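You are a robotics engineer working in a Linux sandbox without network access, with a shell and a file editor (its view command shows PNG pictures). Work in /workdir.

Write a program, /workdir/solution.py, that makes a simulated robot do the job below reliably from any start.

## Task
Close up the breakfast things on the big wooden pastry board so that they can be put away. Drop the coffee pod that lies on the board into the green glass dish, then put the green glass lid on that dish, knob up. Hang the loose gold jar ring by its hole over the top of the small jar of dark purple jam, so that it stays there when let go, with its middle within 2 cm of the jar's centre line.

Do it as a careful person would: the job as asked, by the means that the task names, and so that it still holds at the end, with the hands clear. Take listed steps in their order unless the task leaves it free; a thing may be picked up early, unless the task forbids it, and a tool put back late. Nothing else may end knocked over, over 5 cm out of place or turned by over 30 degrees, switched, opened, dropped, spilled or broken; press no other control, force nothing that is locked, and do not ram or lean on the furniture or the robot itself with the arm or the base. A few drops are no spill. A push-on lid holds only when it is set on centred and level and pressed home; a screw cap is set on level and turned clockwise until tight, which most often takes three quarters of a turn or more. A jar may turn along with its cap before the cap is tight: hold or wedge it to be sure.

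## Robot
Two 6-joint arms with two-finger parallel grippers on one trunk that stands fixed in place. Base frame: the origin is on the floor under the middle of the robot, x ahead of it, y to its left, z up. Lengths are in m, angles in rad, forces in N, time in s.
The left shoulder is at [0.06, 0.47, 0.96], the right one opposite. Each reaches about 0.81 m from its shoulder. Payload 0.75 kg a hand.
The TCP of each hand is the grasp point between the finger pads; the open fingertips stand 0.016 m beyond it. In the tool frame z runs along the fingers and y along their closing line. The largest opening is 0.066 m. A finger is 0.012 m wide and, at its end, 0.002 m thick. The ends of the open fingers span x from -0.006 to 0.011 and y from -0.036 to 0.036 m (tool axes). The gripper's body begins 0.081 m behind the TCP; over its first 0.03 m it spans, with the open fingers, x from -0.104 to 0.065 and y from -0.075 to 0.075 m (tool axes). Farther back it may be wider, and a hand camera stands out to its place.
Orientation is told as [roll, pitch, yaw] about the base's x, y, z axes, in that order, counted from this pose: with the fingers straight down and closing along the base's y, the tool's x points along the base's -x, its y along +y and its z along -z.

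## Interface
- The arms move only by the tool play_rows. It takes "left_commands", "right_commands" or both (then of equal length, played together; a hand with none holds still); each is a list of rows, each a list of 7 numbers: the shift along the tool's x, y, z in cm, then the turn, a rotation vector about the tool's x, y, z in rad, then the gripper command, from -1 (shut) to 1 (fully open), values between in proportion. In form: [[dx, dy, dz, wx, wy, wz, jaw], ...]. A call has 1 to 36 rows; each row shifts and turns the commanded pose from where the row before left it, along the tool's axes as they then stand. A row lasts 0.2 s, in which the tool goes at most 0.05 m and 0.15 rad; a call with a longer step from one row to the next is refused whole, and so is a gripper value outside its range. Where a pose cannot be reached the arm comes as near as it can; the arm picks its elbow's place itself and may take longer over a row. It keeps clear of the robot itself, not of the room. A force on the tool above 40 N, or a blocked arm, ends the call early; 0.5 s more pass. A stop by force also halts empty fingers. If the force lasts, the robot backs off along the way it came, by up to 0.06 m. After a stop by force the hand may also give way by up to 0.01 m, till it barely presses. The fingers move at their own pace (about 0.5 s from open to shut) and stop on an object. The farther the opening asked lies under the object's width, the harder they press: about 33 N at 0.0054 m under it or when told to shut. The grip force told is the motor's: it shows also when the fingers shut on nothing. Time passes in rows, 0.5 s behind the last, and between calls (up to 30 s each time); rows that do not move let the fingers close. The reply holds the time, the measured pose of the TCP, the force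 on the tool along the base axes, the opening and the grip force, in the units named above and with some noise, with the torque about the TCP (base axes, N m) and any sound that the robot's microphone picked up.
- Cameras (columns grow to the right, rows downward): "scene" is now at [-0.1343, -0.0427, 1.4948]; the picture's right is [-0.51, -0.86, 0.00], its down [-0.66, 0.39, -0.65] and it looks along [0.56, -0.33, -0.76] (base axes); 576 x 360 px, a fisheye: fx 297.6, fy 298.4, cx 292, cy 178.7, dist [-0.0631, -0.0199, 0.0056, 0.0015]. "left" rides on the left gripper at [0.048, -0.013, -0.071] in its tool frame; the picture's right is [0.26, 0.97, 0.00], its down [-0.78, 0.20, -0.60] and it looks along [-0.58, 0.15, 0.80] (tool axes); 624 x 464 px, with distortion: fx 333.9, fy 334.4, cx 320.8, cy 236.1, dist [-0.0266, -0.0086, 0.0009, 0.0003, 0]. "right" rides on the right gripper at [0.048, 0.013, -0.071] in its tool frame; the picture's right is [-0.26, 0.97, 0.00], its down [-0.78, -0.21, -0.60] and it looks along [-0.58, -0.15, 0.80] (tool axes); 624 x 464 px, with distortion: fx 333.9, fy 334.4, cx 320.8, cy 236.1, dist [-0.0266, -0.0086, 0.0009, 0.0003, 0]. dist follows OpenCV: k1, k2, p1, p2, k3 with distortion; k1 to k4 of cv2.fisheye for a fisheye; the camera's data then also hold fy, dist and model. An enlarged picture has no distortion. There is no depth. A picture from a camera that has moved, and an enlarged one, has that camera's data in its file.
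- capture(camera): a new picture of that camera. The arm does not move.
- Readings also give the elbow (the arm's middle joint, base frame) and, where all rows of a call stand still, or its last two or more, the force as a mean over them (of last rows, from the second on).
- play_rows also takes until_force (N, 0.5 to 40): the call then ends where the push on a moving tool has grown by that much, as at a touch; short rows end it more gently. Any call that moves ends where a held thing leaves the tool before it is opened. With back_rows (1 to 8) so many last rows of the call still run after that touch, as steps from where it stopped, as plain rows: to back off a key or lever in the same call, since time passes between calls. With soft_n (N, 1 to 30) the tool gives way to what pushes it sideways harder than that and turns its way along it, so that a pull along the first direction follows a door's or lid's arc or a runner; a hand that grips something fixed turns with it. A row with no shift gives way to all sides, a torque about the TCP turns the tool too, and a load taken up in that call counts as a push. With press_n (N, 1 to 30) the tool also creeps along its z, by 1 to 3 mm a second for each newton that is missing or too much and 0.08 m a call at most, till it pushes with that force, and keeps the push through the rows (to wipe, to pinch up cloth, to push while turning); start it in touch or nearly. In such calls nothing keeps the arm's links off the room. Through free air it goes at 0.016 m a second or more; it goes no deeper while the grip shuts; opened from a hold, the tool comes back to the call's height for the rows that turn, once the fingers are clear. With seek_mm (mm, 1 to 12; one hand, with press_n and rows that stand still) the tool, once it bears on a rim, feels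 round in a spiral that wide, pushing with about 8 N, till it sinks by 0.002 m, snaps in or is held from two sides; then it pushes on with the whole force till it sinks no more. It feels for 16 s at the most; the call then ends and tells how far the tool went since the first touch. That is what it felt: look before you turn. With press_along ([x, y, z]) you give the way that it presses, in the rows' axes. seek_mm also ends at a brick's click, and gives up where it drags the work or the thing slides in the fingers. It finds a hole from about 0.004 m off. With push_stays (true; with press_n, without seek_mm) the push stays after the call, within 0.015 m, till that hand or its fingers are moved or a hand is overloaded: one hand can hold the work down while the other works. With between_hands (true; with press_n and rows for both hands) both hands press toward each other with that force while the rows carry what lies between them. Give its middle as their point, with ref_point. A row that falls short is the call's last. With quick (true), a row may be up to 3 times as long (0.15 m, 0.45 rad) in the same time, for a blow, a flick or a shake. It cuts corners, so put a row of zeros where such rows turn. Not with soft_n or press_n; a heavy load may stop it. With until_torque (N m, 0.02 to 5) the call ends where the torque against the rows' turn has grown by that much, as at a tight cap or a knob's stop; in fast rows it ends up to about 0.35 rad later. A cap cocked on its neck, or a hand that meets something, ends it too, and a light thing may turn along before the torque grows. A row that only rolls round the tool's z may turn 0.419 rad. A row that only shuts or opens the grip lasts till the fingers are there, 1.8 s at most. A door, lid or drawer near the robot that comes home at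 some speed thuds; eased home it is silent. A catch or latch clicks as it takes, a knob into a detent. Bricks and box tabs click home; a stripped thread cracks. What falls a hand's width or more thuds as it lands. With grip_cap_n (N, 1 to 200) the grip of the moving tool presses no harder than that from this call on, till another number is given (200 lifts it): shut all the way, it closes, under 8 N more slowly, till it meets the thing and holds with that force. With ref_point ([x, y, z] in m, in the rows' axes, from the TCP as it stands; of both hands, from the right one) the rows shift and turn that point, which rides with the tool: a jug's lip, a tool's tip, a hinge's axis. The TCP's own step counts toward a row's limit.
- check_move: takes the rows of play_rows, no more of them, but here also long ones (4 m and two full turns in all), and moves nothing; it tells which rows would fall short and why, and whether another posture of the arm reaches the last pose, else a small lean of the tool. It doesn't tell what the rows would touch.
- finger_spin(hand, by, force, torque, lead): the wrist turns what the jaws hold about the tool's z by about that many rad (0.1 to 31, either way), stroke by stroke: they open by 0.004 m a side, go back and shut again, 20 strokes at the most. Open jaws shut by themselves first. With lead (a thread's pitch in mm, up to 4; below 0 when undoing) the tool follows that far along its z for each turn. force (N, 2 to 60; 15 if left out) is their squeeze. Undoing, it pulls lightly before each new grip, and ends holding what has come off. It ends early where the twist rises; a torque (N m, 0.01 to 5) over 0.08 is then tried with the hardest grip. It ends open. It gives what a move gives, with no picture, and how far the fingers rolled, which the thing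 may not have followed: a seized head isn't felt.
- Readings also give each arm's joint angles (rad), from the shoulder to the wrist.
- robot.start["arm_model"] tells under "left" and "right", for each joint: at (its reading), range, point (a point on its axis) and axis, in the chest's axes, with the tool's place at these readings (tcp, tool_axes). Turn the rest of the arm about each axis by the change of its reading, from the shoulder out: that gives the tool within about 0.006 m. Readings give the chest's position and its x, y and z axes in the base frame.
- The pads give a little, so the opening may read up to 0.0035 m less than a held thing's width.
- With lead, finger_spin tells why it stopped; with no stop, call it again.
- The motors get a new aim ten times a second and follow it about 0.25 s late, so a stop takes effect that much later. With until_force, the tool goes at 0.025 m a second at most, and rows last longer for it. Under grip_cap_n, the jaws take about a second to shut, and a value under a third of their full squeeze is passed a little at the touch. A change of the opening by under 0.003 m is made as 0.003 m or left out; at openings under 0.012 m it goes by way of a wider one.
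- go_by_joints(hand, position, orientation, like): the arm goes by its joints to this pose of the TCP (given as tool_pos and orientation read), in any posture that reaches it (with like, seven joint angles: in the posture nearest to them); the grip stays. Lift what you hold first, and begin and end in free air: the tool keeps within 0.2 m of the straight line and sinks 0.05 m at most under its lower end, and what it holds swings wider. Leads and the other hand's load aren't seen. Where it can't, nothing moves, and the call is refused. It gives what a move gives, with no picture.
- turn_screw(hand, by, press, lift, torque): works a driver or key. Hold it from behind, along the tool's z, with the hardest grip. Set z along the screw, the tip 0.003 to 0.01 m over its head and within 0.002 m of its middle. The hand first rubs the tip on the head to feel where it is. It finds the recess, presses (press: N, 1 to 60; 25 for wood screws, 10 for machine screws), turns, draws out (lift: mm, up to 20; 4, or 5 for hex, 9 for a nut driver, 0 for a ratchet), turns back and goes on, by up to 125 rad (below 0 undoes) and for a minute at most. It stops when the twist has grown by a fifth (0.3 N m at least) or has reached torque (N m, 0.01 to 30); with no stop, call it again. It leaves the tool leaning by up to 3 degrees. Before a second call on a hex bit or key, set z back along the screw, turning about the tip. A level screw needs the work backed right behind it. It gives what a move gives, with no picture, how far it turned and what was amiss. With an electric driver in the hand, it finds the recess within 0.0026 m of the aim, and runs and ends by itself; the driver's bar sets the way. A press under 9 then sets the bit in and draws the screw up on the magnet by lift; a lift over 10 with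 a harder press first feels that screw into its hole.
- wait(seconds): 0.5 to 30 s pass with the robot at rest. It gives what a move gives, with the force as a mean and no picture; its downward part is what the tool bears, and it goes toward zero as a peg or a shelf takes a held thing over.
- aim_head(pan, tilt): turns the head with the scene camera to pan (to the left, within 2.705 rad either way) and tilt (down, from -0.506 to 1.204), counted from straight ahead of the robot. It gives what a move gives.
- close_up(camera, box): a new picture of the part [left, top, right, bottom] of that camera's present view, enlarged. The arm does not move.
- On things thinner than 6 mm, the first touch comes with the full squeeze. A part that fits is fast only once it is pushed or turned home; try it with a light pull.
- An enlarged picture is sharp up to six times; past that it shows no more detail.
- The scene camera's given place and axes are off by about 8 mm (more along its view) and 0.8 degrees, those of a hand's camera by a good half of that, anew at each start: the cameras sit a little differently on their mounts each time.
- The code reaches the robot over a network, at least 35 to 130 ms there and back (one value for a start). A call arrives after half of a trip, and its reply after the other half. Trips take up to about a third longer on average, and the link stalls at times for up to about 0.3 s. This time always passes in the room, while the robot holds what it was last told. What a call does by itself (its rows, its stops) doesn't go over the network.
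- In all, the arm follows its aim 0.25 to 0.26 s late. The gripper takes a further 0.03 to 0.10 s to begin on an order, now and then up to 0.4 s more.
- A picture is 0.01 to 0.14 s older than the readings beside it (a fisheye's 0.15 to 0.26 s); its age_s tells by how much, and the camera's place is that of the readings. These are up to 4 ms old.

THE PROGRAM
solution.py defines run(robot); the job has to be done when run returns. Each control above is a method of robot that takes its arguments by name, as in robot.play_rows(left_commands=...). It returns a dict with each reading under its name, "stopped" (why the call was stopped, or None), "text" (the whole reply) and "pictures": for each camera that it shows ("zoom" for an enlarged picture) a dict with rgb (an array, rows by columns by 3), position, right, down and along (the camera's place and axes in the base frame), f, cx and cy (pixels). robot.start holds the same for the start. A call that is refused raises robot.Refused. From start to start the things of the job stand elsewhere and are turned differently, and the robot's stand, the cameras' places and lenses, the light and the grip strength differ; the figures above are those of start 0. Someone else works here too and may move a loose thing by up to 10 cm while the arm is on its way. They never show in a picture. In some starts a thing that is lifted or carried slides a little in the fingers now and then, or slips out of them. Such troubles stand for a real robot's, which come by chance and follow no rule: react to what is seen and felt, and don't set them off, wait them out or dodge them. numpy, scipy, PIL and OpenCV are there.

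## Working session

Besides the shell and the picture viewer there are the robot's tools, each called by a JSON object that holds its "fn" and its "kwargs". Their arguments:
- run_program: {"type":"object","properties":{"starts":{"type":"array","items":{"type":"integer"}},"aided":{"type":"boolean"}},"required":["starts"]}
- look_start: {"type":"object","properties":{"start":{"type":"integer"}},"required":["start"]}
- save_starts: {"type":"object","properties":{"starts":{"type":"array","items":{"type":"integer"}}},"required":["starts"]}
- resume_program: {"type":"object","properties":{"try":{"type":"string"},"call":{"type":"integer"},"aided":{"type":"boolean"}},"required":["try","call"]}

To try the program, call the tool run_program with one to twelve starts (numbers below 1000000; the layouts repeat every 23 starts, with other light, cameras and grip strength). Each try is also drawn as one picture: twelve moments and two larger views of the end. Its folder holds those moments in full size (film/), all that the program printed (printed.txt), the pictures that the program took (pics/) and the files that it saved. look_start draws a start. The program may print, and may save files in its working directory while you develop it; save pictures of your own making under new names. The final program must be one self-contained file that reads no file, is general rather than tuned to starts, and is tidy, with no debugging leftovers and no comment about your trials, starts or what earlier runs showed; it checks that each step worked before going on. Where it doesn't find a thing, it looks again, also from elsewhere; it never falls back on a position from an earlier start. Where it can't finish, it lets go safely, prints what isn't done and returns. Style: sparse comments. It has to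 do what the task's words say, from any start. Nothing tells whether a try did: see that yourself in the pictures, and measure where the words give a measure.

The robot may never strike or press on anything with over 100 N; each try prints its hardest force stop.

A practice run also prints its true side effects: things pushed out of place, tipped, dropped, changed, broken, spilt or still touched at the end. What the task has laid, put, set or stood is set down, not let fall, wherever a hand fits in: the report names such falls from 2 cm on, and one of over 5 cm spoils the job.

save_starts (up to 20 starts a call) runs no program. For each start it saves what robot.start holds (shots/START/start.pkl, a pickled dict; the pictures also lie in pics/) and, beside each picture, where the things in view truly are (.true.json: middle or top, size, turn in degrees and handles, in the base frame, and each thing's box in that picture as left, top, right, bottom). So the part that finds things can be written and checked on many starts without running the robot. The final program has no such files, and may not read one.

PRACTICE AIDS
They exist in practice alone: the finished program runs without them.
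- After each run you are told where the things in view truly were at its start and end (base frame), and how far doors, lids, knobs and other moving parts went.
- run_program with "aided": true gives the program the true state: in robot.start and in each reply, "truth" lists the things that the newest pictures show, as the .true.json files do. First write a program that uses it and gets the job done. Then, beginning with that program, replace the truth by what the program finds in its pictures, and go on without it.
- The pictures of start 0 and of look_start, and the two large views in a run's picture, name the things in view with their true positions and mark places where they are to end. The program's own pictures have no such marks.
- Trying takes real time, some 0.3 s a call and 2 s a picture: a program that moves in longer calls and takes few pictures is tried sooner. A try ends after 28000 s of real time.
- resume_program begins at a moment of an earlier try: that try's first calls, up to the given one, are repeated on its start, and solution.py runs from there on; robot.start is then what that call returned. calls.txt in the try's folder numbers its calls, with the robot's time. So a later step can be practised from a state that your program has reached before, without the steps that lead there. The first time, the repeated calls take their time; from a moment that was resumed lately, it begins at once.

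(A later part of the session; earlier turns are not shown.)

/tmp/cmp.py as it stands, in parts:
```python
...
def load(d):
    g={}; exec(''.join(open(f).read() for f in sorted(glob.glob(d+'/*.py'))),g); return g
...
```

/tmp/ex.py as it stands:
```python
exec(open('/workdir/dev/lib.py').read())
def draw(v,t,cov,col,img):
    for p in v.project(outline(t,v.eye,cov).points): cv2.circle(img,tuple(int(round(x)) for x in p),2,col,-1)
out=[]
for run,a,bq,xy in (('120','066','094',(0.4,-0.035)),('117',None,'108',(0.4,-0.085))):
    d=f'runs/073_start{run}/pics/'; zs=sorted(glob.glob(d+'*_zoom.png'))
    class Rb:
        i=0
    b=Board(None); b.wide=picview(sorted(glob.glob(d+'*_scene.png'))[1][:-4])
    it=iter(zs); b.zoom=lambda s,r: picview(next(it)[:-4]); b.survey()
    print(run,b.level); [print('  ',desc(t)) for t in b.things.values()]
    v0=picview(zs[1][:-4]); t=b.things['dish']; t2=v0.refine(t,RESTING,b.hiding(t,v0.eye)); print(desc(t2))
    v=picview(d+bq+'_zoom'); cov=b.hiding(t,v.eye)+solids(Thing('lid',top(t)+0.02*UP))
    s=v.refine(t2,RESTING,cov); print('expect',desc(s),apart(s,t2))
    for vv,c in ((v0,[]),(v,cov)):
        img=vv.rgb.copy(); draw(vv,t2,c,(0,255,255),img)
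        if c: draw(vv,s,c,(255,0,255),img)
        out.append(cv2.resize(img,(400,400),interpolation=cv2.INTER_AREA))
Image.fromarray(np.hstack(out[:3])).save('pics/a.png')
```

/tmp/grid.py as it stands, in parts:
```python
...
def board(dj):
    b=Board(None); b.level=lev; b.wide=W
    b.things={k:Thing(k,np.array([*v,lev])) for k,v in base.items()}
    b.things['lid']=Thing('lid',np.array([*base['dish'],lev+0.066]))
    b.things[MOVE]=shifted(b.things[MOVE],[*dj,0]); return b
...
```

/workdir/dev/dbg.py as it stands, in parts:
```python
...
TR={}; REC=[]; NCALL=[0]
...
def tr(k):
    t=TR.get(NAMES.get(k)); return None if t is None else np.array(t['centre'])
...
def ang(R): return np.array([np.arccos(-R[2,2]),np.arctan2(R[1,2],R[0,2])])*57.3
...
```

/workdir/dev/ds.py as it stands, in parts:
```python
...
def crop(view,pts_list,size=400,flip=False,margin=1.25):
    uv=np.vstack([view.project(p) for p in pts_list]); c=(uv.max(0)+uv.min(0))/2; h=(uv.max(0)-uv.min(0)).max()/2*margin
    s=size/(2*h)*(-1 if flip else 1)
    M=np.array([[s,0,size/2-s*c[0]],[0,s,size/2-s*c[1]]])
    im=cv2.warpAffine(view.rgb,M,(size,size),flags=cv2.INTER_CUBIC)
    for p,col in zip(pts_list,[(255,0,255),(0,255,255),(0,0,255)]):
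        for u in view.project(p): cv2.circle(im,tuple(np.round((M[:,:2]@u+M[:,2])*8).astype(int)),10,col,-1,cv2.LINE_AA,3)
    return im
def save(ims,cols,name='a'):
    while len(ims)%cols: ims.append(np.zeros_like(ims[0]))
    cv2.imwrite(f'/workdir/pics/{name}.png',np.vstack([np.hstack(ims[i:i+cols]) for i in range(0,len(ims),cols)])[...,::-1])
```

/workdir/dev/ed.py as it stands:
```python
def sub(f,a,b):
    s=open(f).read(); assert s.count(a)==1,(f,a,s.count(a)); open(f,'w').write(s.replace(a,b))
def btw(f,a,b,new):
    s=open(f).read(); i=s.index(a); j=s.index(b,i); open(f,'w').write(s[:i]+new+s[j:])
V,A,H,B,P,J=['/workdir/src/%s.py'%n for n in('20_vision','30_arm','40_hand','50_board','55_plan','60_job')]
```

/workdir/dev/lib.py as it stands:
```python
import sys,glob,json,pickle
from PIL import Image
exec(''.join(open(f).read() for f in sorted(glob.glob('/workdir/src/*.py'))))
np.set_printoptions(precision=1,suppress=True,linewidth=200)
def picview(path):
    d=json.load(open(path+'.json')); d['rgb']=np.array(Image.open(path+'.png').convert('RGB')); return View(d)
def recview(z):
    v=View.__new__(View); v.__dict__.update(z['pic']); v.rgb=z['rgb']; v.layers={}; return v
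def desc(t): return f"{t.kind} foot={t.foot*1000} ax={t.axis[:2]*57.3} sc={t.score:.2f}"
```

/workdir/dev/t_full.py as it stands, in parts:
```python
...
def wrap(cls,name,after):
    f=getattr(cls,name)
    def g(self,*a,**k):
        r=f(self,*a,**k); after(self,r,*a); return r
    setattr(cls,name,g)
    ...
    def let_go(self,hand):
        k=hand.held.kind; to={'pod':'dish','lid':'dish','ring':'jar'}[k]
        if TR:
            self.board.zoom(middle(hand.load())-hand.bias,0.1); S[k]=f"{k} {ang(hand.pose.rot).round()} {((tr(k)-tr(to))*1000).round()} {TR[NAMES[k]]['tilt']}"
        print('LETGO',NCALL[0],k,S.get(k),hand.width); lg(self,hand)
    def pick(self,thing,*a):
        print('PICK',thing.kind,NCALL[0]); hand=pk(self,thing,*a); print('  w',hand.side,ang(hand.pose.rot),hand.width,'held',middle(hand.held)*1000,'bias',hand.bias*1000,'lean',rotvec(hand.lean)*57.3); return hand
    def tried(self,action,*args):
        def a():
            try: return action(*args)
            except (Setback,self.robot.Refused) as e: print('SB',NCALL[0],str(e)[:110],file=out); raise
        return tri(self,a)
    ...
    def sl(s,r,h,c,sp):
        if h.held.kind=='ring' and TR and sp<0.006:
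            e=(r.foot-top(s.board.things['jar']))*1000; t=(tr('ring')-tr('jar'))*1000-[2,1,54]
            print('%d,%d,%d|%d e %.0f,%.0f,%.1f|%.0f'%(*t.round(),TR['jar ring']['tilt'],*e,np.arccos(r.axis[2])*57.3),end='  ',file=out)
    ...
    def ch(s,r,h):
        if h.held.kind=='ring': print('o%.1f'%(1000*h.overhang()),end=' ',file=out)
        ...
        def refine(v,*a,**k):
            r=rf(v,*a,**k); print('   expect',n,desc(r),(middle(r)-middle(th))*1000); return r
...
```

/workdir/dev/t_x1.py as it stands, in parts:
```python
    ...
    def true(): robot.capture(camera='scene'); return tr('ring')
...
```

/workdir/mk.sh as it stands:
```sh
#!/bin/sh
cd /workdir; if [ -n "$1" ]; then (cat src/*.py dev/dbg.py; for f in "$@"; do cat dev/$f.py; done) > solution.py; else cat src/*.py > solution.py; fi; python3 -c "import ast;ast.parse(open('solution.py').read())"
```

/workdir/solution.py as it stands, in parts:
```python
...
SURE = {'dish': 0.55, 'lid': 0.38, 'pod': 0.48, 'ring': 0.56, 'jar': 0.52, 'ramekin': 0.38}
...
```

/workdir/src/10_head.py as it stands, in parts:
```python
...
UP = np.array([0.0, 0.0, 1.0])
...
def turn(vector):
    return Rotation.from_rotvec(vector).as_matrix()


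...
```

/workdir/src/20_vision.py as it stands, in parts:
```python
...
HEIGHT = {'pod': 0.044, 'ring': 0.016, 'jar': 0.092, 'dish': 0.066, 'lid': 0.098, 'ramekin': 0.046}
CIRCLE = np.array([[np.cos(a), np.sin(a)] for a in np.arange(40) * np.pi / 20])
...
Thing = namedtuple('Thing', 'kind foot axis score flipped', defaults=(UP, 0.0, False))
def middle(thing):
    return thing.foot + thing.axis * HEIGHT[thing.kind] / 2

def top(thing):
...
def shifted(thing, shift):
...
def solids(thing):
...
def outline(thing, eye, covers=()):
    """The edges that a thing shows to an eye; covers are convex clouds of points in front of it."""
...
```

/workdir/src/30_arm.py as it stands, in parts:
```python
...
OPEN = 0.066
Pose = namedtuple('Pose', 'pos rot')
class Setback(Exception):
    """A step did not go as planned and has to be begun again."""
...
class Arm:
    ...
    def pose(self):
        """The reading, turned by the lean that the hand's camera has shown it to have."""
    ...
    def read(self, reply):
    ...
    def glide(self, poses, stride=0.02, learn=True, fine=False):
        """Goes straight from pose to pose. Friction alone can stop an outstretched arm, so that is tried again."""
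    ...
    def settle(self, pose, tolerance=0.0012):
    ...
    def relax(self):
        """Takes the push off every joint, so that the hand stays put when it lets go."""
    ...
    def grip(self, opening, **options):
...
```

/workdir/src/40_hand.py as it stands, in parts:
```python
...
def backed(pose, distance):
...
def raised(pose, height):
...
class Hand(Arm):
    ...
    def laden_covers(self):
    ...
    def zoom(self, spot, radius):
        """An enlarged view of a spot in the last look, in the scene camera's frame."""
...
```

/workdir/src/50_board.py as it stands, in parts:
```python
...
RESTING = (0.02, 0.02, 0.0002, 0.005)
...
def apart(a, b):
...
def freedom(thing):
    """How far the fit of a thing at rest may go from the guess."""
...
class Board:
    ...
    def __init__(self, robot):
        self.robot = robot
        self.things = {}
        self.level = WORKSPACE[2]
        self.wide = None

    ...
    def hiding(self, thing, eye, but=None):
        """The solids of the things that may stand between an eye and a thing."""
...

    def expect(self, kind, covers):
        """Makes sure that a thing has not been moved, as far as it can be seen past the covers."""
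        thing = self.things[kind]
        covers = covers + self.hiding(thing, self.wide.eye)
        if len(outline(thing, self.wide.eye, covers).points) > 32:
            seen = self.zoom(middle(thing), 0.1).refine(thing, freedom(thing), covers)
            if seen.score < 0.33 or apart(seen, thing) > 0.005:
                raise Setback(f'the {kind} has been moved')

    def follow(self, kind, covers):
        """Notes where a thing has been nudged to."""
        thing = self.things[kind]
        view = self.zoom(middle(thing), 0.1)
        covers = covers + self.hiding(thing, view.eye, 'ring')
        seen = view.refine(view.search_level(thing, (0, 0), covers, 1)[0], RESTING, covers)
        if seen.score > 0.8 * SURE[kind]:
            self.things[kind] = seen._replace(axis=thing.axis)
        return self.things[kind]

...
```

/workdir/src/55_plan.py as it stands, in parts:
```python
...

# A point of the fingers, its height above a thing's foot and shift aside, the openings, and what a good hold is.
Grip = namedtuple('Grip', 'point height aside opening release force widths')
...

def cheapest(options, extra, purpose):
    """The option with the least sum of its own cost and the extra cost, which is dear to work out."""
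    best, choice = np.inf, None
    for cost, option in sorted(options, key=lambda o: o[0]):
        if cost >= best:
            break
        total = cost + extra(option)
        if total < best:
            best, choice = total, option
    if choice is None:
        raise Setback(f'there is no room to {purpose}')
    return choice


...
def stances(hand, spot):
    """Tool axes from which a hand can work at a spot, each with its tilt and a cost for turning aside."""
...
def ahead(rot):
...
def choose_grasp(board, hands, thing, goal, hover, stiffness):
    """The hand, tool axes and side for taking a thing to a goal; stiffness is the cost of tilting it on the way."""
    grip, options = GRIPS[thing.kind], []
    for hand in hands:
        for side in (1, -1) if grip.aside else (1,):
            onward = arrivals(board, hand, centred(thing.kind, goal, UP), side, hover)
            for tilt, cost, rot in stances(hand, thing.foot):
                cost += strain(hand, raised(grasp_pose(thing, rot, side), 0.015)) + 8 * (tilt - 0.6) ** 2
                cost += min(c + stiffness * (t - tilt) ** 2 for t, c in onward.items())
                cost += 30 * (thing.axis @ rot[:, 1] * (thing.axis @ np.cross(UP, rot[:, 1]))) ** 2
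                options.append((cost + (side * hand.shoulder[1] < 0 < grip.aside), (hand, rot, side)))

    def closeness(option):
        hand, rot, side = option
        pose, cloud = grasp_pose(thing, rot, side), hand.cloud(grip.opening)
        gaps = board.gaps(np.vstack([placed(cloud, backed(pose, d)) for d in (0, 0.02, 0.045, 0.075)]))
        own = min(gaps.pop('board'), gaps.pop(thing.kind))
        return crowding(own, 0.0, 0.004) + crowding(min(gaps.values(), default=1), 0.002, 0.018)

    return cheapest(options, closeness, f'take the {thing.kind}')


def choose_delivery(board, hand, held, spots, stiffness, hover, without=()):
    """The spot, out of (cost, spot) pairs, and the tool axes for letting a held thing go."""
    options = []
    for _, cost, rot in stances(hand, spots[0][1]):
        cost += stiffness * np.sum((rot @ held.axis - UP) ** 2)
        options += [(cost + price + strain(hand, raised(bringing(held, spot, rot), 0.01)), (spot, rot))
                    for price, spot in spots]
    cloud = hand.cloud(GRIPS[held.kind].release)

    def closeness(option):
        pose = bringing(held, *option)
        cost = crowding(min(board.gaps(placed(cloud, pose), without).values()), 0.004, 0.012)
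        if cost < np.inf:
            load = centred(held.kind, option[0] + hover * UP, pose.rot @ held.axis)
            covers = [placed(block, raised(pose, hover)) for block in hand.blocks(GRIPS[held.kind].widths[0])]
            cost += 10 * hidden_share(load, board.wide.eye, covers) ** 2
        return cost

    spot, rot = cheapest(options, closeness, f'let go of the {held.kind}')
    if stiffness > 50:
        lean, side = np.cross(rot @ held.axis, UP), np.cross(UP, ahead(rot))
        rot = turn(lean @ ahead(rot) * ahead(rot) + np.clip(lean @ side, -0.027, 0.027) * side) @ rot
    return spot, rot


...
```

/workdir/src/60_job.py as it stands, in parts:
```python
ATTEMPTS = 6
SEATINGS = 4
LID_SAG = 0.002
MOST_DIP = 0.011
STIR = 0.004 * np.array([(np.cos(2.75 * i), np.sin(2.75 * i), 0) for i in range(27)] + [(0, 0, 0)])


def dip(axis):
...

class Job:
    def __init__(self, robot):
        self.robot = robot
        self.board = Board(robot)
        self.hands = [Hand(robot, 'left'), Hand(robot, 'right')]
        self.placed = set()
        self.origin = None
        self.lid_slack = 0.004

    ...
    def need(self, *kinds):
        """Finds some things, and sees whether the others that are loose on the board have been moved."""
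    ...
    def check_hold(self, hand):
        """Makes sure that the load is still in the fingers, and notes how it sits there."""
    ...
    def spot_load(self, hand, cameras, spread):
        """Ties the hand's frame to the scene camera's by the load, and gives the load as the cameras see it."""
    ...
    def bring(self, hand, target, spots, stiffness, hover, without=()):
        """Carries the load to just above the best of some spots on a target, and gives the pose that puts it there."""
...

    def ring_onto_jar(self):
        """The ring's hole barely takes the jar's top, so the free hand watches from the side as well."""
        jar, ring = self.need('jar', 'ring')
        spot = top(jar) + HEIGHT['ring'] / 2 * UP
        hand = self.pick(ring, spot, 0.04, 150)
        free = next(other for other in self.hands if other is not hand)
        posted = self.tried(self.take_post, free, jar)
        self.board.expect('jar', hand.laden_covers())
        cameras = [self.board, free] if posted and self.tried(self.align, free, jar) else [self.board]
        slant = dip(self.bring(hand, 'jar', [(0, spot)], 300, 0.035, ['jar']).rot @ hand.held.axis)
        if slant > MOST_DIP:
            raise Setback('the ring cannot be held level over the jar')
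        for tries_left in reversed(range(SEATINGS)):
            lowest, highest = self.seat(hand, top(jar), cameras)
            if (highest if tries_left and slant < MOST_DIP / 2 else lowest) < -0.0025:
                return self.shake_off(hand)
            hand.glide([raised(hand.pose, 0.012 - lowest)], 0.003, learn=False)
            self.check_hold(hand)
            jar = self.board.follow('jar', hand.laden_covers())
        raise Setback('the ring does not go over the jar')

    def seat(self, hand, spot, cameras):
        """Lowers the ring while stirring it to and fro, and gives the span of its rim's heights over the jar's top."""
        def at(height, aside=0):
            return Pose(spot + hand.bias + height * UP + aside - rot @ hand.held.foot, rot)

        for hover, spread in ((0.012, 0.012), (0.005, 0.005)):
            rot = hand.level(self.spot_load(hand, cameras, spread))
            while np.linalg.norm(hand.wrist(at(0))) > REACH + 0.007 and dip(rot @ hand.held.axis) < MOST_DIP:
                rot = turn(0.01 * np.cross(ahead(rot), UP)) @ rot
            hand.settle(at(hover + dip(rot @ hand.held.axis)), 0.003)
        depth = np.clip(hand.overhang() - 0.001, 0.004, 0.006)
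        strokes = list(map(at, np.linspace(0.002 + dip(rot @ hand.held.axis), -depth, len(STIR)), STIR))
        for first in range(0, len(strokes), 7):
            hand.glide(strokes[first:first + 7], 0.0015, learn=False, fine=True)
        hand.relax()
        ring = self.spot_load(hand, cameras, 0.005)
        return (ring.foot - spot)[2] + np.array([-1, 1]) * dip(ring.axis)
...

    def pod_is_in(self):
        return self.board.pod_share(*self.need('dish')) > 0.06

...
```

View /workdir/pics/a.png

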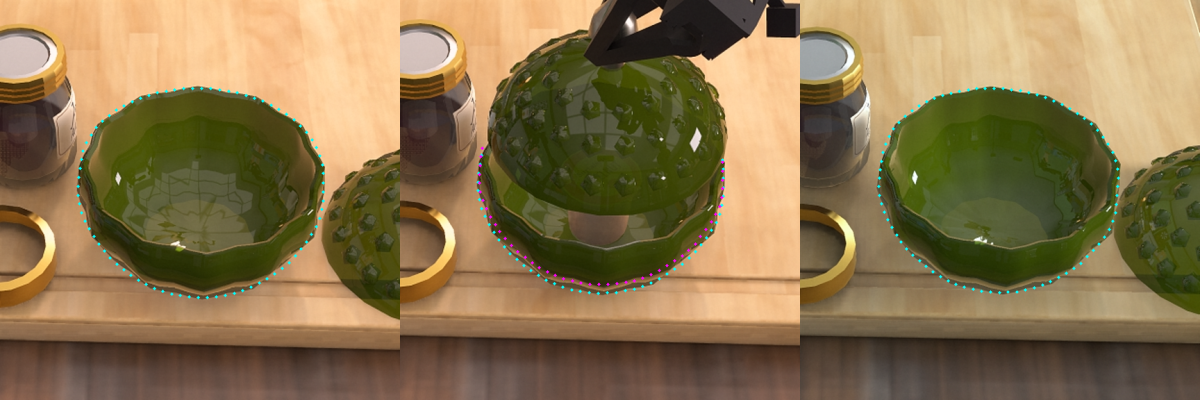

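```bash
cd /workdir; cat > /tmp/e6.py <<'EOF'
exec(open('/workdir/dev/ed.py').read())
btw(B,"    def expect(self","    def follow",'''    def expect(self, kind, covers):
        """Makes sure that a thing has not been moved, unless this view of it has twice given a false alarm."""
        thing = self.things[kind]
        covers = covers + self.hiding(thing, self.wide.eye)
        false_alarms = sum(t.kind == kind and apart(t, thing) < 0.003 for t in self.missed)
        if false_alarms < 2 and len(outline(thing, self.wide.eye, covers).points) > 32:
            seen = self.zoom(middle(thing), 0.1).refine(thing, freedom(thing), covers)
            # The dish's near edge mirrors the board, which makes it look farther in than it is.
            if seen.score < 0.33 or apart(seen, thing) > (0.01 if kind == 'dish' else 0.005):
                self.missed.append(thing)
                raise Setback(f'the {kind} has been moved')

''')
sub(B,"        self.things = {}\n","        self.things, self.missed = {}, []\n")
EOF
python3 /tmp/e6.py; cat >> /tmp/ex.py <<'EOF'
print('sensitivity')
for r in (0.012,0.016,0.02,0.03):
    row=[]
    for a in CIRCLE[::5]:
        g=shifted(t2,[*(r*a),0]); s=v.refine(g,RESTING,b.hiding(g,v.eye)+solids(Thing('lid',top(g)+0.02*UP))); row.append('%.2f/%.0f'%(s.score,1000*apart(s,g)))
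    print(r,*row)
EOF
python3 /tmp/ex.py | tail -5
```

```text
sensitivity
0.012 0.73/6 0.72/9 0.64/12 0.66/13 0.65/13 0.46/8 0.54/8 0.71/8
0.016 0.73/10 0.37/0 0.32/4 0.33/10 0.35/12 0.38/9 0.40/4 0.49/4
0.02 0.73/14 0.38/4 0.27/3 0.28/6 0.23/8 0.32/5 0.37/3 0.55/8
0.03 0.35/4 0.28/5 0.29/3 0.26/2 0.13/3 0.26/2 0.29/3 0.29/1
```

```bash
cd /workdir; python3 - <<'EOF'
import glob,re,numpy as np
S={}
for f in glob.glob('runs/0[4-7]*/log.txt'):
    for l in open(f):
        m=re.match(r'\s+expect (\d+) (\w+) mid=.*sc=([\d.]+) err=\[([^\]]*)\].*\[([^\]]*)\]',l)
        if m:
            e=np.array(m[4].split(),float); d=np.array(m[5].split(),float)
            S.setdefault(m[2],[]).append((float(m[3]),int(m[1]),round(np.linalg.norm(e[:2])),round(np.linalg.norm(d[:2]),1)))
for k,v in S.items():
    ok=[x for x in v if x[2]<22]; bad=[x for x in v if x[2]>=22]
    print(k,len(ok),'low',[(a,b,c) for a,b,c,d in sorted(ok)[:6]],'maxshift',[float(x) for x in sorted(x[3] for x in ok)[-4:]],'| moved',[(a,c) for a,b,c,d in sorted(bad)[-6:]])
EOF
```

```text
dish 189 low [(0.7, 48, 10), (0.71, 63, 11), (0.71, 63, 11), (0.72, 48, 13), (0.72, 49, 1), (0.72, 60, 6)] maxshift [1.0, 1.0, 1.1, 1.1] | moved []
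lid 106 low [(0.48, 101, 15), (0.48, 104, 15), (0.5, 98, 18), (0.5, 102, 16), (0.5, 105, 16), (0.51, 105, 16)] maxshift [0.5, 0.5, 0.6, 1.2] | moved [(0.16, 62), (0.16, 79), (0.17, 31), (0.18, 63), (0.19, 75), (0.22, 54)]
ring 109 low [(0.47, 36, 10), (0.57, 58, 12), (0.58, 59, 10), (0.61, 54, 11), (0.61, 62, 15), (0.62, 62, 14)] maxshift [0.5, 0.5, 0.8, 0.8] | moved []
jar 113 low [(0.57, 59, 12), (0.64, 36, 8), (0.64, 44, 14), (0.65, 43, 8), (0.65, 66, 8), (0.66, 65, 8)] maxshift [0.3, 0.3, 0.4, 0.5] | moved [(0.03, 102), (0.04, 83)]
pod 82 low [(0.56, 37, 13), (0.61, 52, 2), (0.67, 46, 21), (0.67, 62, 6), (0.68, 33, 9), (0.68, 41, 2)] maxshift [0.8, 0.8, 1.7, 1.8] | moved []
```

```bash
cd /workdir; cat > /tmp/e7.py <<'EOF'
exec(open('/workdir/dev/ed.py').read())
sub(B,"""            # The dish's near edge mirrors the board, which makes it look farther in than it is.
            if seen.score < 0.33 or apart(seen, thing) > (0.01 if kind == 'dish' else 0.005):
""","""            # The dish stands out well, but its near edge has a pale band that can pass for the board.
            least, slack = (SURE[kind], 0.01) if kind == 'dish' else (0.33, 0.005)
            if seen.score < least or apart(seen, thing) > slack:
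""")
EOF
python3 /tmp/e7.py && ./mk.sh && awk 'length>120' solution.py; cp solution.py bak/solution_074.py; grep -n "def expect" -A14 solution.py
```

```text
665:    def expect(self, kind, covers):
666-        """Makes sure that a thing has not been moved, unless this view of it has twice given a false alarm."""
667-        thing = self.things[kind]
668-        covers = covers + self.hiding(thing, self.wide.eye)
669-        false_alarms = sum(t.kind == kind and apart(t, thing) < 0.003 for t in self.missed)
670-        if false_alarms < 2 and len(outline(thing, self.wide.eye, covers).points) > 32:
671-            seen = self.zoom(middle(thing), 0.1).refine(thing, freedom(thing), covers)
672-            # The dish stands out well, but its near edge has a pale band that can pass for the board.
673-            least, slack = (SURE[kind], 0.01) if kind == 'dish' else (0.33, 0.005)
674-            if seen.score < least or apart(seen, thing) > slack:
675-                self.missed.append(thing)
676-                raise Setback(f'the {kind} has been moved')
677-
678-    def follow(self, kind, covers):
679-        """Notes where a thing has been nudged to."""
```

{"fn": "run_program", "kwargs": {"starts": [124,125,126,127,128,129,130,131,132,133,134,143]}}

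```text
start 124: the program ran to its end; ended at 206 s after 182 calls; force stops 0; side effects: none; picture: runs/074_start124/film.png
truly, at the start (base frame, m): coffee pod middle [0.475, 0.185, 0.956], turned 0.0 degrees; candy dish middle [0.495, -0.035, 0.967], turned 0.0 degrees; candy dish lid middle [0.495, -0.185, 0.983], turned 0.0 degrees; jar ring middle [0.477, 0.09, 0.942], turned 0.0 degrees; preserve jar middle [0.57, 0.08, 0.98], turned 0.0 degrees; ramekin middle [0.565, 0.195, 0.957], turned 0.0 degrees
truly, at the end (base frame, m): candy dish middle [0.495, -0.035, 0.967], turned 0.0 degrees; candy dish lid middle [0.492, -0.033, 1.049], turned 27.0 degrees; jar ring middle [0.566, 0.076, 1.004], turned -32.0 degrees; preserve jar middle [0.563, 0.077, 0.98], turned -3.0 degrees; ramekin middle [0.565, 0.195, 0.957], turned 0.0 degrees
truly, parts that move: island top drawer slides from 0 (shut) to 410 (open) mm: 0 at the start, 0 to 0 on the way, 0 at the end
Setback: the right arm was stopped: stopped in row 6 (right hand): the held thing left the tool; the commanded pose is now the measured one
Done.

start 125: the program ran to its end; ended at 325 s after 231 calls; force stops 0; side effects: none; picture: runs/074_start125/film.png
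truly, at the start (base frame, m): coffee pod middle [0.4, 0.135, 0.956], turned 0.0 degrees; candy dish middle [0.42, -0.085, 0.967], turned 0.0 degrees; candy dish lid middle [0.42, -0.235, 0.983], turned 0.0 degrees; jar ring middle [0.402, 0.04, 0.942], turned 0.0 degrees; preserve jar middle [0.495, 0.03, 0.98], turned 0.0 degrees; ramekin middle [0.49, 0.145, 0.957], turned 0.0 degrees
truly, at the end (base frame, m): candy dish middle [0.42, -0.085, 0.967], turned 0.0 degrees; candy dish lid middle [0.42, -0.083, 1.049], turned 34.0 degrees; jar ring middle [0.501, 0.024, 1.004], turned 21.0 degrees; preserve jar middle [0.499, 0.024, 0.98], turned -9.0 degrees; ramekin middle [0.49, 0.145, 0.957], turned 0.0 degrees
truly, parts that move: island top drawer slides from 0 (shut) to 410 (open) mm: 0 at the start, 0 to 0 on the way, 0 at the end
Setback: the lid has been moved
Done.

start 126: the program ran to its end; ended at 201 s after 166 calls; force stops 0; side effects: none; picture: runs/074_start126/film.png
truly, at the start (base frame, m): coffee pod middle [0.489, 0.185, 0.956], turned 0.0 degrees; candy dish middle [0.509, -0.035, 0.967], turned 0.0 degrees; candy dish lid middle [0.509, -0.185, 0.983], turned 0.0 degrees; jar ring middle [0.491, 0.09, 0.942], turned 0.0 degrees; preserve jar middle [0.584, 0.08, 0.98], turned 0.0 degrees
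truly, at the end (base frame, m): candy dish middle [0.509, -0.035, 0.967], turned 0.0 degrees; candy dish lid middle [0.508, -0.036, 1.049], turned 26.0 degrees; jar ring middle [0.577, 0.074, 1.004], turned -28.0 degrees; preserve jar middle [0.575, 0.074, 0.98], turned 7.0 degrees; ramekin middle [0.579, 0.195, 0.957], turned 0.0 degrees
truly, parts that move: island top drawer slides from 0 (shut) to 410 (open) mm: 0 at the start, 0 to 0 on the way, 0 at the end
Done.

start 127: the program ran to its end; ended at 191 s after 164 calls; force stops 2, the hardest at 40 N; side effects: none; picture: runs/074_start127/film.png
truly, at the start (base frame, m): coffee pod middle [0.555, 0.226, 0.956], turned 0.0 degrees; candy dish middle [0.575, 0.006, 0.967], turned 0.0 degrees; candy dish lid middle [0.575, -0.144, 0.983], turned 0.0 degrees; jar ring middle [0.557, 0.131, 0.942], turned 0.0 degrees; preserve jar middle [0.65, 0.121, 0.98], turned 0.0 degrees; ramekin middle [0.645, 0.236, 0.957], turned 0.0 degrees
truly, at the end (base frame, m): candy dish middle [0.575, 0.006, 0.967], turned 0.0 degrees; candy dish lid middle [0.576, 0.01, 1.049], turned -10.0 degrees; jar ring middle [0.65, 0.122, 1.004], turned 36.0 degrees; preserve jar middle [0.649, 0.122, 0.98], turned 1.0 degrees
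truly, parts that move: island top drawer slides from 0 (shut) to 410 (open) mm: 0 at the start, 0 to 0 on the way, 0 at the end
Done.

start 128: the program ran to its end; ended at 280 s after 217 calls; force stops 0; side effects: none; picture: runs/074_start128/film.png
truly, at the start (base frame, m): coffee pod middle [0.474, 0.185, 0.956], turned 0.0 degrees; candy dish middle [0.494, -0.035, 0.967], turned 0.0 degrees; candy dish lid middle [0.494, -0.185, 0.983], turned 0.0 degrees; jar ring middle [0.476, 0.09, 0.942], turned 0.0 degrees; preserve jar middle [0.569, 0.08, 0.98], turned 0.0 degrees; ramekin middle [0.564, 0.195, 0.957], turned 0.0 degrees
truly, at the end (base frame, m): candy dish middle [0.494, -0.035, 0.967], turned 0.0 degrees; candy dish lid middle [0.49, -0.035, 1.049], turned 41.0 degrees; jar ring middle [0.565, 0.079, 1.004], turned -30.0 degrees; preserve jar middle [0.563, 0.08, 0.98], turned 7.0 degrees; ramekin middle [0.564, 0.195, 0.957], turned 0.0 degrees
truly, parts that move: island top drawer slides from 0 (shut) to 410 (open) mm: 0 at the start, 0 to 0 on the way, 0 at the end
Setback: the ring has slid to the ends of the fingers
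Done.

start 129: the program ran to its end; ended at 334 s after 225 calls; force stops 0; side effects: none; picture: runs/074_start129/film.png
truly, at the start (base frame, m): coffee pod middle [0.495, 0.185, 0.956], turned 0.0 degrees; candy dish middle [0.515, -0.035, 0.967], turned 0.0 degrees; candy dish lid middle [0.515, -0.185, 0.983], turned 0.0 degrees; jar ring middle [0.497, 0.09, 0.942], turned 0.0 degrees; preserve jar middle [0.59, 0.08, 0.98], turned 0.0 degrees; ramekin middle [0.585, 0.195, 0.957], turned 0.0 degrees
truly, at the end (base frame, m): candy dish middle [0.515, -0.035, 0.967], turned 0.0 degrees; candy dish lid middle [0.514, -0.036, 1.049], turned 26.0 degrees; jar ring middle [0.589, 0.083, 1.004], turned -34.0 degrees; preserve jar middle [0.588, 0.083, 0.98], turned 8.0 degrees; ramekin middle [0.585, 0.195, 0.957], turned 0.0 degrees
truly, parts that move: island top drawer slides from 0 (shut) to 410 (open) mm: 0 at the start, 0 to 0 on the way, 0 at the end
Done.

start 130: the program ran to its end; ended at 186 s after 157 calls; force stops 0; side effects: none; picture: runs/074_start130/film.png
truly, at the start (base frame, m): coffee pod middle [0.503, 0.135, 0.956], turned 0.0 degrees; candy dish middle [0.523, -0.085, 0.967], turned 0.0 degrees; candy dish lid middle [0.523, -0.235, 0.983], turned 0.0 degrees; jar ring middle [0.505, 0.04, 0.942], turned 0.0 degrees; preserve jar middle [0.598, 0.03, 0.98], turned 0.0 degrees
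truly, at the end (base frame, m): candy dish middle [0.523, -0.085, 0.967], turned 0.0 degrees; candy dish lid middle [0.522, -0.083, 1.049], turned 39.0 degrees; jar ring middle [0.594, 0.031, 1.004], turned -21.0 degrees; preserve jar middle [0.592, 0.031, 0.98], turned 9.0 degrees
truly, parts that move: island top drawer slides from 0 (shut) to 410 (open) mm: 0 at the start, 0 to 0 on the way, 0 at the end
Done.

start 131: the program ran to its end; ended at 169 s after 146 calls; force stops 0; side effects: none; picture: runs/074_start131/film.png
truly, at the start (base frame, m): coffee pod middle [0.463, 0.185, 0.956], turned 0.0 degrees; candy dish middle [0.483, -0.035, 0.967], turned 0.0 degrees; candy dish lid middle [0.483, -0.185, 0.983], turned 0.0 degrees; jar ring middle [0.465, 0.09, 0.942], turned 0.0 degrees; preserve jar middle [0.558, 0.08, 0.98], turned 0.0 degrees; ramekin middle [0.553, 0.195, 0.957], turned 0.0 degrees
truly, at the end (base frame, m): candy dish middle [0.483, -0.035, 0.967], turned 0.0 degrees; candy dish lid middle [0.483, -0.039, 1.049], turned 25.0 degrees; jar ring middle [0.559, 0.083, 1.004], turned 17.0 degrees; preserve jar middle [0.557, 0.081, 0.98], turned 2.0 degrees; ramekin middle [0.553, 0.195, 0.957], turned 0.0 degrees
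truly, parts that move: island top drawer slides from 0 (shut) to 410 (open) mm: 0 at the start, 0 to 0 on the way, 0 at the end
Done.

start 132: the program ran to its end; ended at 605 s after 399 calls; force stops 0; side effects: preserve was pushed out of place; picture: runs/074_start132/film.png
truly, at the start (base frame, m): coffee pod middle [0.464, 0.135, 0.956], turned 0.0 degrees; candy dish middle [0.484, -0.085, 0.967], turned 0.0 degrees; candy dish lid middle [0.484, -0.235, 0.983], turned 0.0 degrees; jar ring middle [0.466, 0.04, 0.942], turned 0.0 degrees; preserve jar middle [0.559, 0.03, 0.98], turned 0.0 degrees
truly, at the end (base frame, m): candy dish middle [0.484, -0.085, 0.967], turned 0.0 degrees; candy dish lid middle [0.48, -0.089, 1.049], turned 38.0 degrees; jar ring middle [0.563, 0.017, 1.004], turned -30.0 degrees; preserve jar middle [0.562, 0.018, 0.98], turned -33.0 degrees
truly, parts that move: island top drawer slides from 0 (shut) to 410 (open) mm: 0 at the start, 0 to 0 on the way, 0 at the end
Setback: the ring does not go over the jar
Setback: the ring has slid to the ends of the fingers
Done.

start 133: the program ran to its end; ended at 188 s after 151 calls; force stops 0; side effects: none; picture: runs/074_start133/film.png
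truly, at the start (base frame, m): coffee pod middle [0.494, 0.185, 0.956], turned 0.0 degrees; candy dish middle [0.514, -0.035, 0.967], turned 0.0 degrees; candy dish lid middle [0.514, -0.185, 0.983], turned 0.0 degrees; jar ring middle [0.496, 0.09, 0.942], turned 0.0 degrees; preserve jar middle [0.589, 0.08, 0.98], turned 0.0 degrees; ramekin middle [0.584, 0.195, 0.957], turned 0.0 degrees
truly, at the end (base frame, m): candy dish middle [0.514, -0.035, 0.967], turned 0.0 degrees; candy dish lid middle [0.514, -0.036, 1.049], turned 21.0 degrees; jar ring middle [0.589, 0.082, 1.004], turned -29.0 degrees; preserve jar middle [0.587, 0.083, 0.98], turned -7.0 degrees; ramekin middle [0.584, 0.195, 0.957], turned 0.0 degrees
truly, parts that move: island top drawer slides from 0 (shut) to 410 (open) mm: 0 at the start, 0 to 0 on the way, 0 at the end
Done.

start 134: the program ran to its end; ended at 654 s after 428 calls; force stops 0; side effects: none; picture: runs/074_start134/film.png
truly, at the start (base frame, m): coffee pod middle [0.555, 0.159, 0.956], turned 0.0 degrees; candy dish middle [0.575, -0.061, 0.967], turned 0.0 degrees; candy dish lid middle [0.575, -0.211, 0.983], turned 0.0 degrees; jar ring middle [0.557, 0.064, 0.942], turned 0.0 degrees; preserve jar middle [0.65, 0.054, 0.98], turned 0.0 degrees
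truly, at the end (base frame, m): candy dish middle [0.575, -0.061, 0.967], turned 0.0 degrees; candy dish lid middle [0.573, -0.06, 1.049], turned 12.0 degrees; jar ring middle [0.665, 0.045, 1.004], turned -15.0 degrees; preserve jar middle [0.664, 0.046, 0.98], turned -3.0 degrees
truly, parts that move: island top drawer slides from 0 (shut) to 410 (open) mm: 0 at the start, 0 to 0 on the way, 0 at the end
Setback: the ring does not go over the jar
Setback: the ring does not go over the jar
Done.

start 143: the program ran to its end; ended at 196 s after 167 calls; force stops 0; side effects: none; picture: runs/074_start143/film.png
truly, at the start (base frame, m): coffee pod middle [0.38, 0.185, 0.956], turned 0.0 degrees; candy dish middle [0.4, -0.035, 0.967], turned 0.0 degrees; candy dish lid middle [0.4, -0.185, 0.983], turned 0.0 degrees; jar ring middle [0.382, 0.09, 0.942], turned 0.0 degrees; preserve jar middle [0.475, 0.08, 0.98], turned 0.0 degrees; ramekin middle [0.47, 0.195, 0.957], turned 0.0 degrees
truly, at the end (base frame, m): candy dish middle [0.4, -0.035, 0.967], turned 0.0 degrees; candy dish lid middle [0.402, -0.035, 1.049], turned 34.0 degrees; jar ring middle [0.477, 0.082, 1.004], turned 23.0 degrees; preserve jar middle [0.475, 0.081, 0.98], turned -7.0 degrees; ramekin middle [0.47, 0.195, 0.957], turned 0.0 degrees
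truly, parts that move: island top drawer slides from 0 (shut) to 410 (open) mm: 0 at the start, 0 to 0 on the way, 0 at the end
Setback: the lid has been moved
Done.
```

```bash
cd /workdir; for s in 132 134; do python3 - $s <<'EOF'
import sys,glob,json,os
d=f'runs/074_start{sys.argv[1]}/pics/'; o=[]
for f in sorted(glob.glob(d+'*.json')):
    if 'true' in f: continue
    j=json.load(open(f)); n=os.path.basename(f)[:-5]; k=n.split('_')[1]
    o.append(n[:3]+({'left':'L','right':'R','scene':'S'}.get(k) or ('s' if j['position'][2]>1.4 else 'h')))
print(' '.join(o[50:130]))
EOF
done
```

```text
111s 112L 115L 118L 122L 126R 127s 128h 129h 130h 134L 135s 136s 137s 138h 143s 144h 160s 161h 163L 164s 165s 166h 168s 169h 184s 185h 188L 189s 190s 191h 193s 194h 208s 209h 211L 212s 213s 214h 217s 218h 231s 232h 234L 235s 252s 253s 254s 255s 256s 257s 258s 259s 264s 265L 269L 271L 279L 283R 284s 285h 286h 287h 290L 307s 308s 309s 310s 311s 312s 313s 317s 318L 322L 324L 328L 331R 332s 333h 334h
112L 115L 118L 132L 135R 136s 138h 139h 140h 143L 144s 145s 146s 147h 149s 150h 166s 167h 169L 170s 171s 172h 174s 175h 190s 191h 193L 194s 195s 196h 198s 199h 213s 214h 216L 217s 218s 219h 221s 222h 235s 236h 238L 239s 256s 257s 258s 259s 260s 261s 262s 266s 267L 270L 272L 276L 280R 281s 282h 283h 284h 288L 289s 290s 291s 292h 294s 295h 312s 313h 315L 316s 317s 318h 320s 321h 335s 336h 338L 339s
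```

```bash
cd /workdir; cat > /tmp/m.py <<'EOF'
import sys
from PIL import Image
rows=[r.split(':') for r in sys.argv[1:]]; n=max(len(r[1].split(',')) for r in rows); S=1280//n if n>5 else 250
im=Image.new('RGB',(S*n,S*len(rows)))
for y,(run,ids) in enumerate(rows):
    for x,i in enumerate(ids.split(',')):
        a=Image.open(f'/workdir/runs/{run}/pics/{int(i):03d}_zoom.png').convert('RGB'); w=a.width
        im.paste(a.crop((w*.22,w*.26,w*.78,w*.82)).resize((S,S),Image.LANCZOS),(S*x,S*y))
im.save('/workdir/pics/a.png')
EOF
python3 /tmp/m.py 074_start132:143,160,184,208,231 074_start132:144,161,185,209,232 074_start134:149,166,190,213,235 074_start134:150,167,191,214,236
```

```text
(no output)
```

View /workdir/pics/a.png

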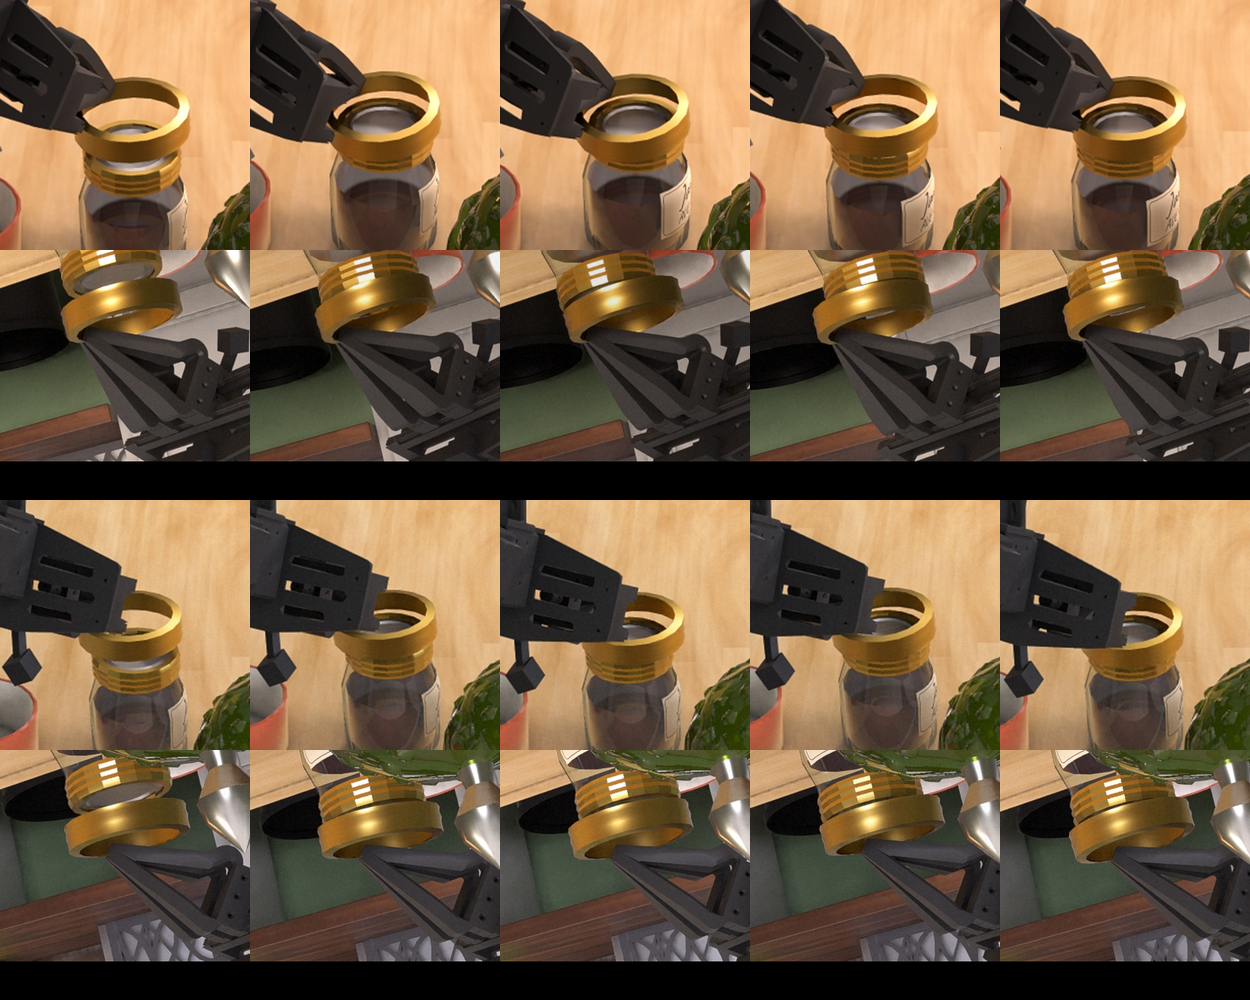

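```bash
cd /workdir; python3 -c "
import json
d=json.load(open('shots/0/pics/000_scene.true.json')); print(d.keys()); [print(t) for t in d['things'] if 'jar' in t['name']]; print({k:v for k,v in d.items() if k!='things'})"
```

```text
dict_keys(['time_s', 'things'])
{'name': 'jar ring', 'centre': [0.487, 0.04, 0.942], 'size': [0.069, 0.071, 0.016], 'yaw': 0.0, 'tilt': 0, 'foot_top_z': [0.934, 0.95], 'box': [140, 163, 164, 187]}
{'name': 'preserve jar', 'centre': [0.58, 0.03, 0.98], 'size': [0.07, 0.067, 0.092], 'yaw': 0.0, 'tilt': 0, 'foot_top_z': [0.934, 1.026], 'box': [131, 122, 162, 161]}
{'time_s': 0.0}
```

View /workdir/start0/pics/000_scene.png

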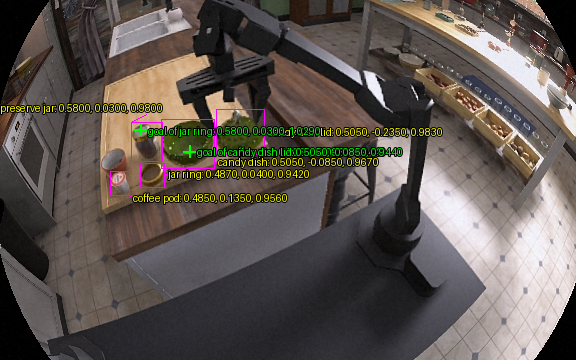

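```bash
cd /workdir; cp -r src bak/src_074; cat > /tmp/e8.py <<'EOF'
exec(open('/workdir/dev/ed.py').read())
btw(P,"# A point of the fingers","def cheapest",'''# A point of the fingers, its height above a thing's foot and shift aside, the openings, what a good hold is,
# and how far the thing is tipped toward the hand when it is let go.
Grip = namedtuple('Grip', 'point height aside opening release force widths slant')
GRIPS = {
    'pod': Grip((0, 0, 0), 0.034, 0.0, OPEN, 0.058, 12, (0.034, 0.056), 0.0),
    'lid': Grip((0, 0, 0), 0.074, 0.0, OPEN, 0.05, 200, (0.014, 0.030), 0.0),
    'ring': Grip((0.008, 0, 0.016), 0.007, 0.032, 0.028, 0.028, 200, (0.0008, 0.010), 0.28),
}


''')
sub(P,"stiffness * (t - tilt) ** 2","stiffness * (t - tilt - grip.slant) ** 2")
sub(P,'''    options = []
    for _, cost, rot in stances(hand, spots[0][1]):
        cost += stiffness * np.sum((rot @ held.axis - UP) ** 2)
''','''    options, plumb = [], turn([0, GRIPS[held.kind].slant, 0]) @ held.axis
    for _, cost, rot in stances(hand, spots[0][1]):
        cost += stiffness * np.sum((rot @ plumb - UP) ** 2)
''')
sub(P,"np.cross(rot @ held.axis, UP), np","np.cross(rot @ plumb, UP), np")
btw(J,"SEATINGS = 4","class Job",'''LID_SAG = 0.002
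RING_PLAY = 0.004


''')
btw(J,"    def ring_onto_jar","    def pod_is_in",'''    def ring_onto_jar(self):
        """The ring's hole barely takes the jar's top, so the free hand watches from the side as well."""
        jar, ring = self.need('jar', 'ring')
        spot = top(jar) + HEIGHT['ring'] / 2 * UP
        hand = self.pick(ring, spot, 0.04, 150)
        free = next(other for other in self.hands if other is not hand)
        posted = self.tried(self.take_post, free, jar)
        self.board.expect('jar', hand.laden_covers())
        cameras = [self.board, free] if posted and self.tried(self.align, free, jar) else [self.board]
        rot = self.bring(hand, 'jar', [(0, spot)], 300, 0.035, ['jar']).rot
        axis = rot @ hand.held.axis
        if not 0.1 < -axis @ ahead(rot) < 0.45:
            raise Setback('the ring sits askew in the fingers')
        for _ in range(3):
            miss = self.hook(hand, top(jar) - RING_PLAY * ahead(rot), axis, cameras)
            if np.linalg.norm(miss[:2]) < 0.004 and miss[2] < 0.002:
                self.let_go(hand)
                return hand.glide([backed(hand.pose, 0.03)], 0.003, learn=False)
            hand.glide([raised(hand.pose, 0.022 - miss[2])], 0.003, learn=False)
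            self.check_hold(hand)
            jar = self.board.follow('jar', hand.laden_covers())
        raise Setback('the ring does not go over the jar')

    def hook(self, hand, spot, axis, cameras):
        """Lowers the ring, near side first, till it rests on the jar's rim, and tells how far off a spot it is."""
        def at(height):
            return Pose(spot + hand.bias + height * UP - rot @ hand.held.foot, rot)

        for hover, spread in ((0.02, 0.012), (0.012, 0.005), (0.003, 0.005)):
            level = hand.level(self.spot_load(hand, cameras, spread))
            rot = turn(np.cross(UP, axis)) @ level
            hand.settle(at(hover), 0.0025)
        hand.glide([at(-0.004)], 0.0015, learn=False, fine=True)
        hand.relax()
        return self.spot_load(hand, cameras, 0.005).foot - spot

''')
EOF
python3 /tmp/e8.py
cat > dev/t_full.py.new <<'EOF'
EOF
rm dev/t_full.py.new
python3 - <<'EOF'
exec(open('/workdir/dev/ed.py').read())
F='/workdir/dev/t_full.py'
btw(F,"    def sl(s,r,h,c,sp):","    def ch(",'''    def hk(s,r,h,*a):
        A=np.array([ahead(h.pose.rot),np.cross(UP,ahead(h.pose.rot)),UP])
        t=TR and '%d,%d,%d|%d'%(*(A@((tr('ring')-tr('jar'))*1000-[1,0,54])).round(),TR['jar ring']['tilt'])
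        print(t,'e %.0f,%.0f,%.0f'%tuple(A@r*1000),'t%.0f b%.2f'%(ang(h.pose.rot)[0],h.joints[4]),end='; ',file=out)
    wrap(Job,'hook',hk)
''')
EOF
cat > dev/t_basin.py <<'EOF'
_hook=Job.hook
def hook(self,hand,spot,axis,cameras):
    x=self.robot.start['truth']; key=round(1000*sum(tr('dish')[:2]*[1,7]))
    A=np.array([ahead(hand.pose.rot),np.cross(UP,ahead(hand.pose.rot))])
    off=np.array(OFFS.get(key,(0,0))); print('OFF',off,end=' ',file=sys.__stdout__)
    _hook(self,hand,spot+off@A/1000,axis,cameras); return np.zeros(3)
Job.hook=hook; ATTEMPTS=1
EOF
cat > /tmp/offs.py <<'EOF'
import json,sys
offs=eval(sys.argv[1]); o={}
for n,v in offs.items():
    c=[t['centre'] for t in json.load(open(f'/workdir/shots/{n}/pics/000_scene.true.json'))['things'] if t['name']=='candy dish'][0]
    o[round(1000*(c[0]+7*c[1]))]=v
assert len(o)==len(offs); open('/workdir/dev/t_offs.py','w').write(f'OFFS={o}\n')
EOF
python3 /tmp/offs.py "{0:(0,0),2:(0,0),5:(-4,0),6:(4,0),8:(0,4),10:(0,-4),12:(-8,0),19:(0,0)}"; ./mk.sh t_full t_only t_basin t_offs
```

```text
(no output)
```

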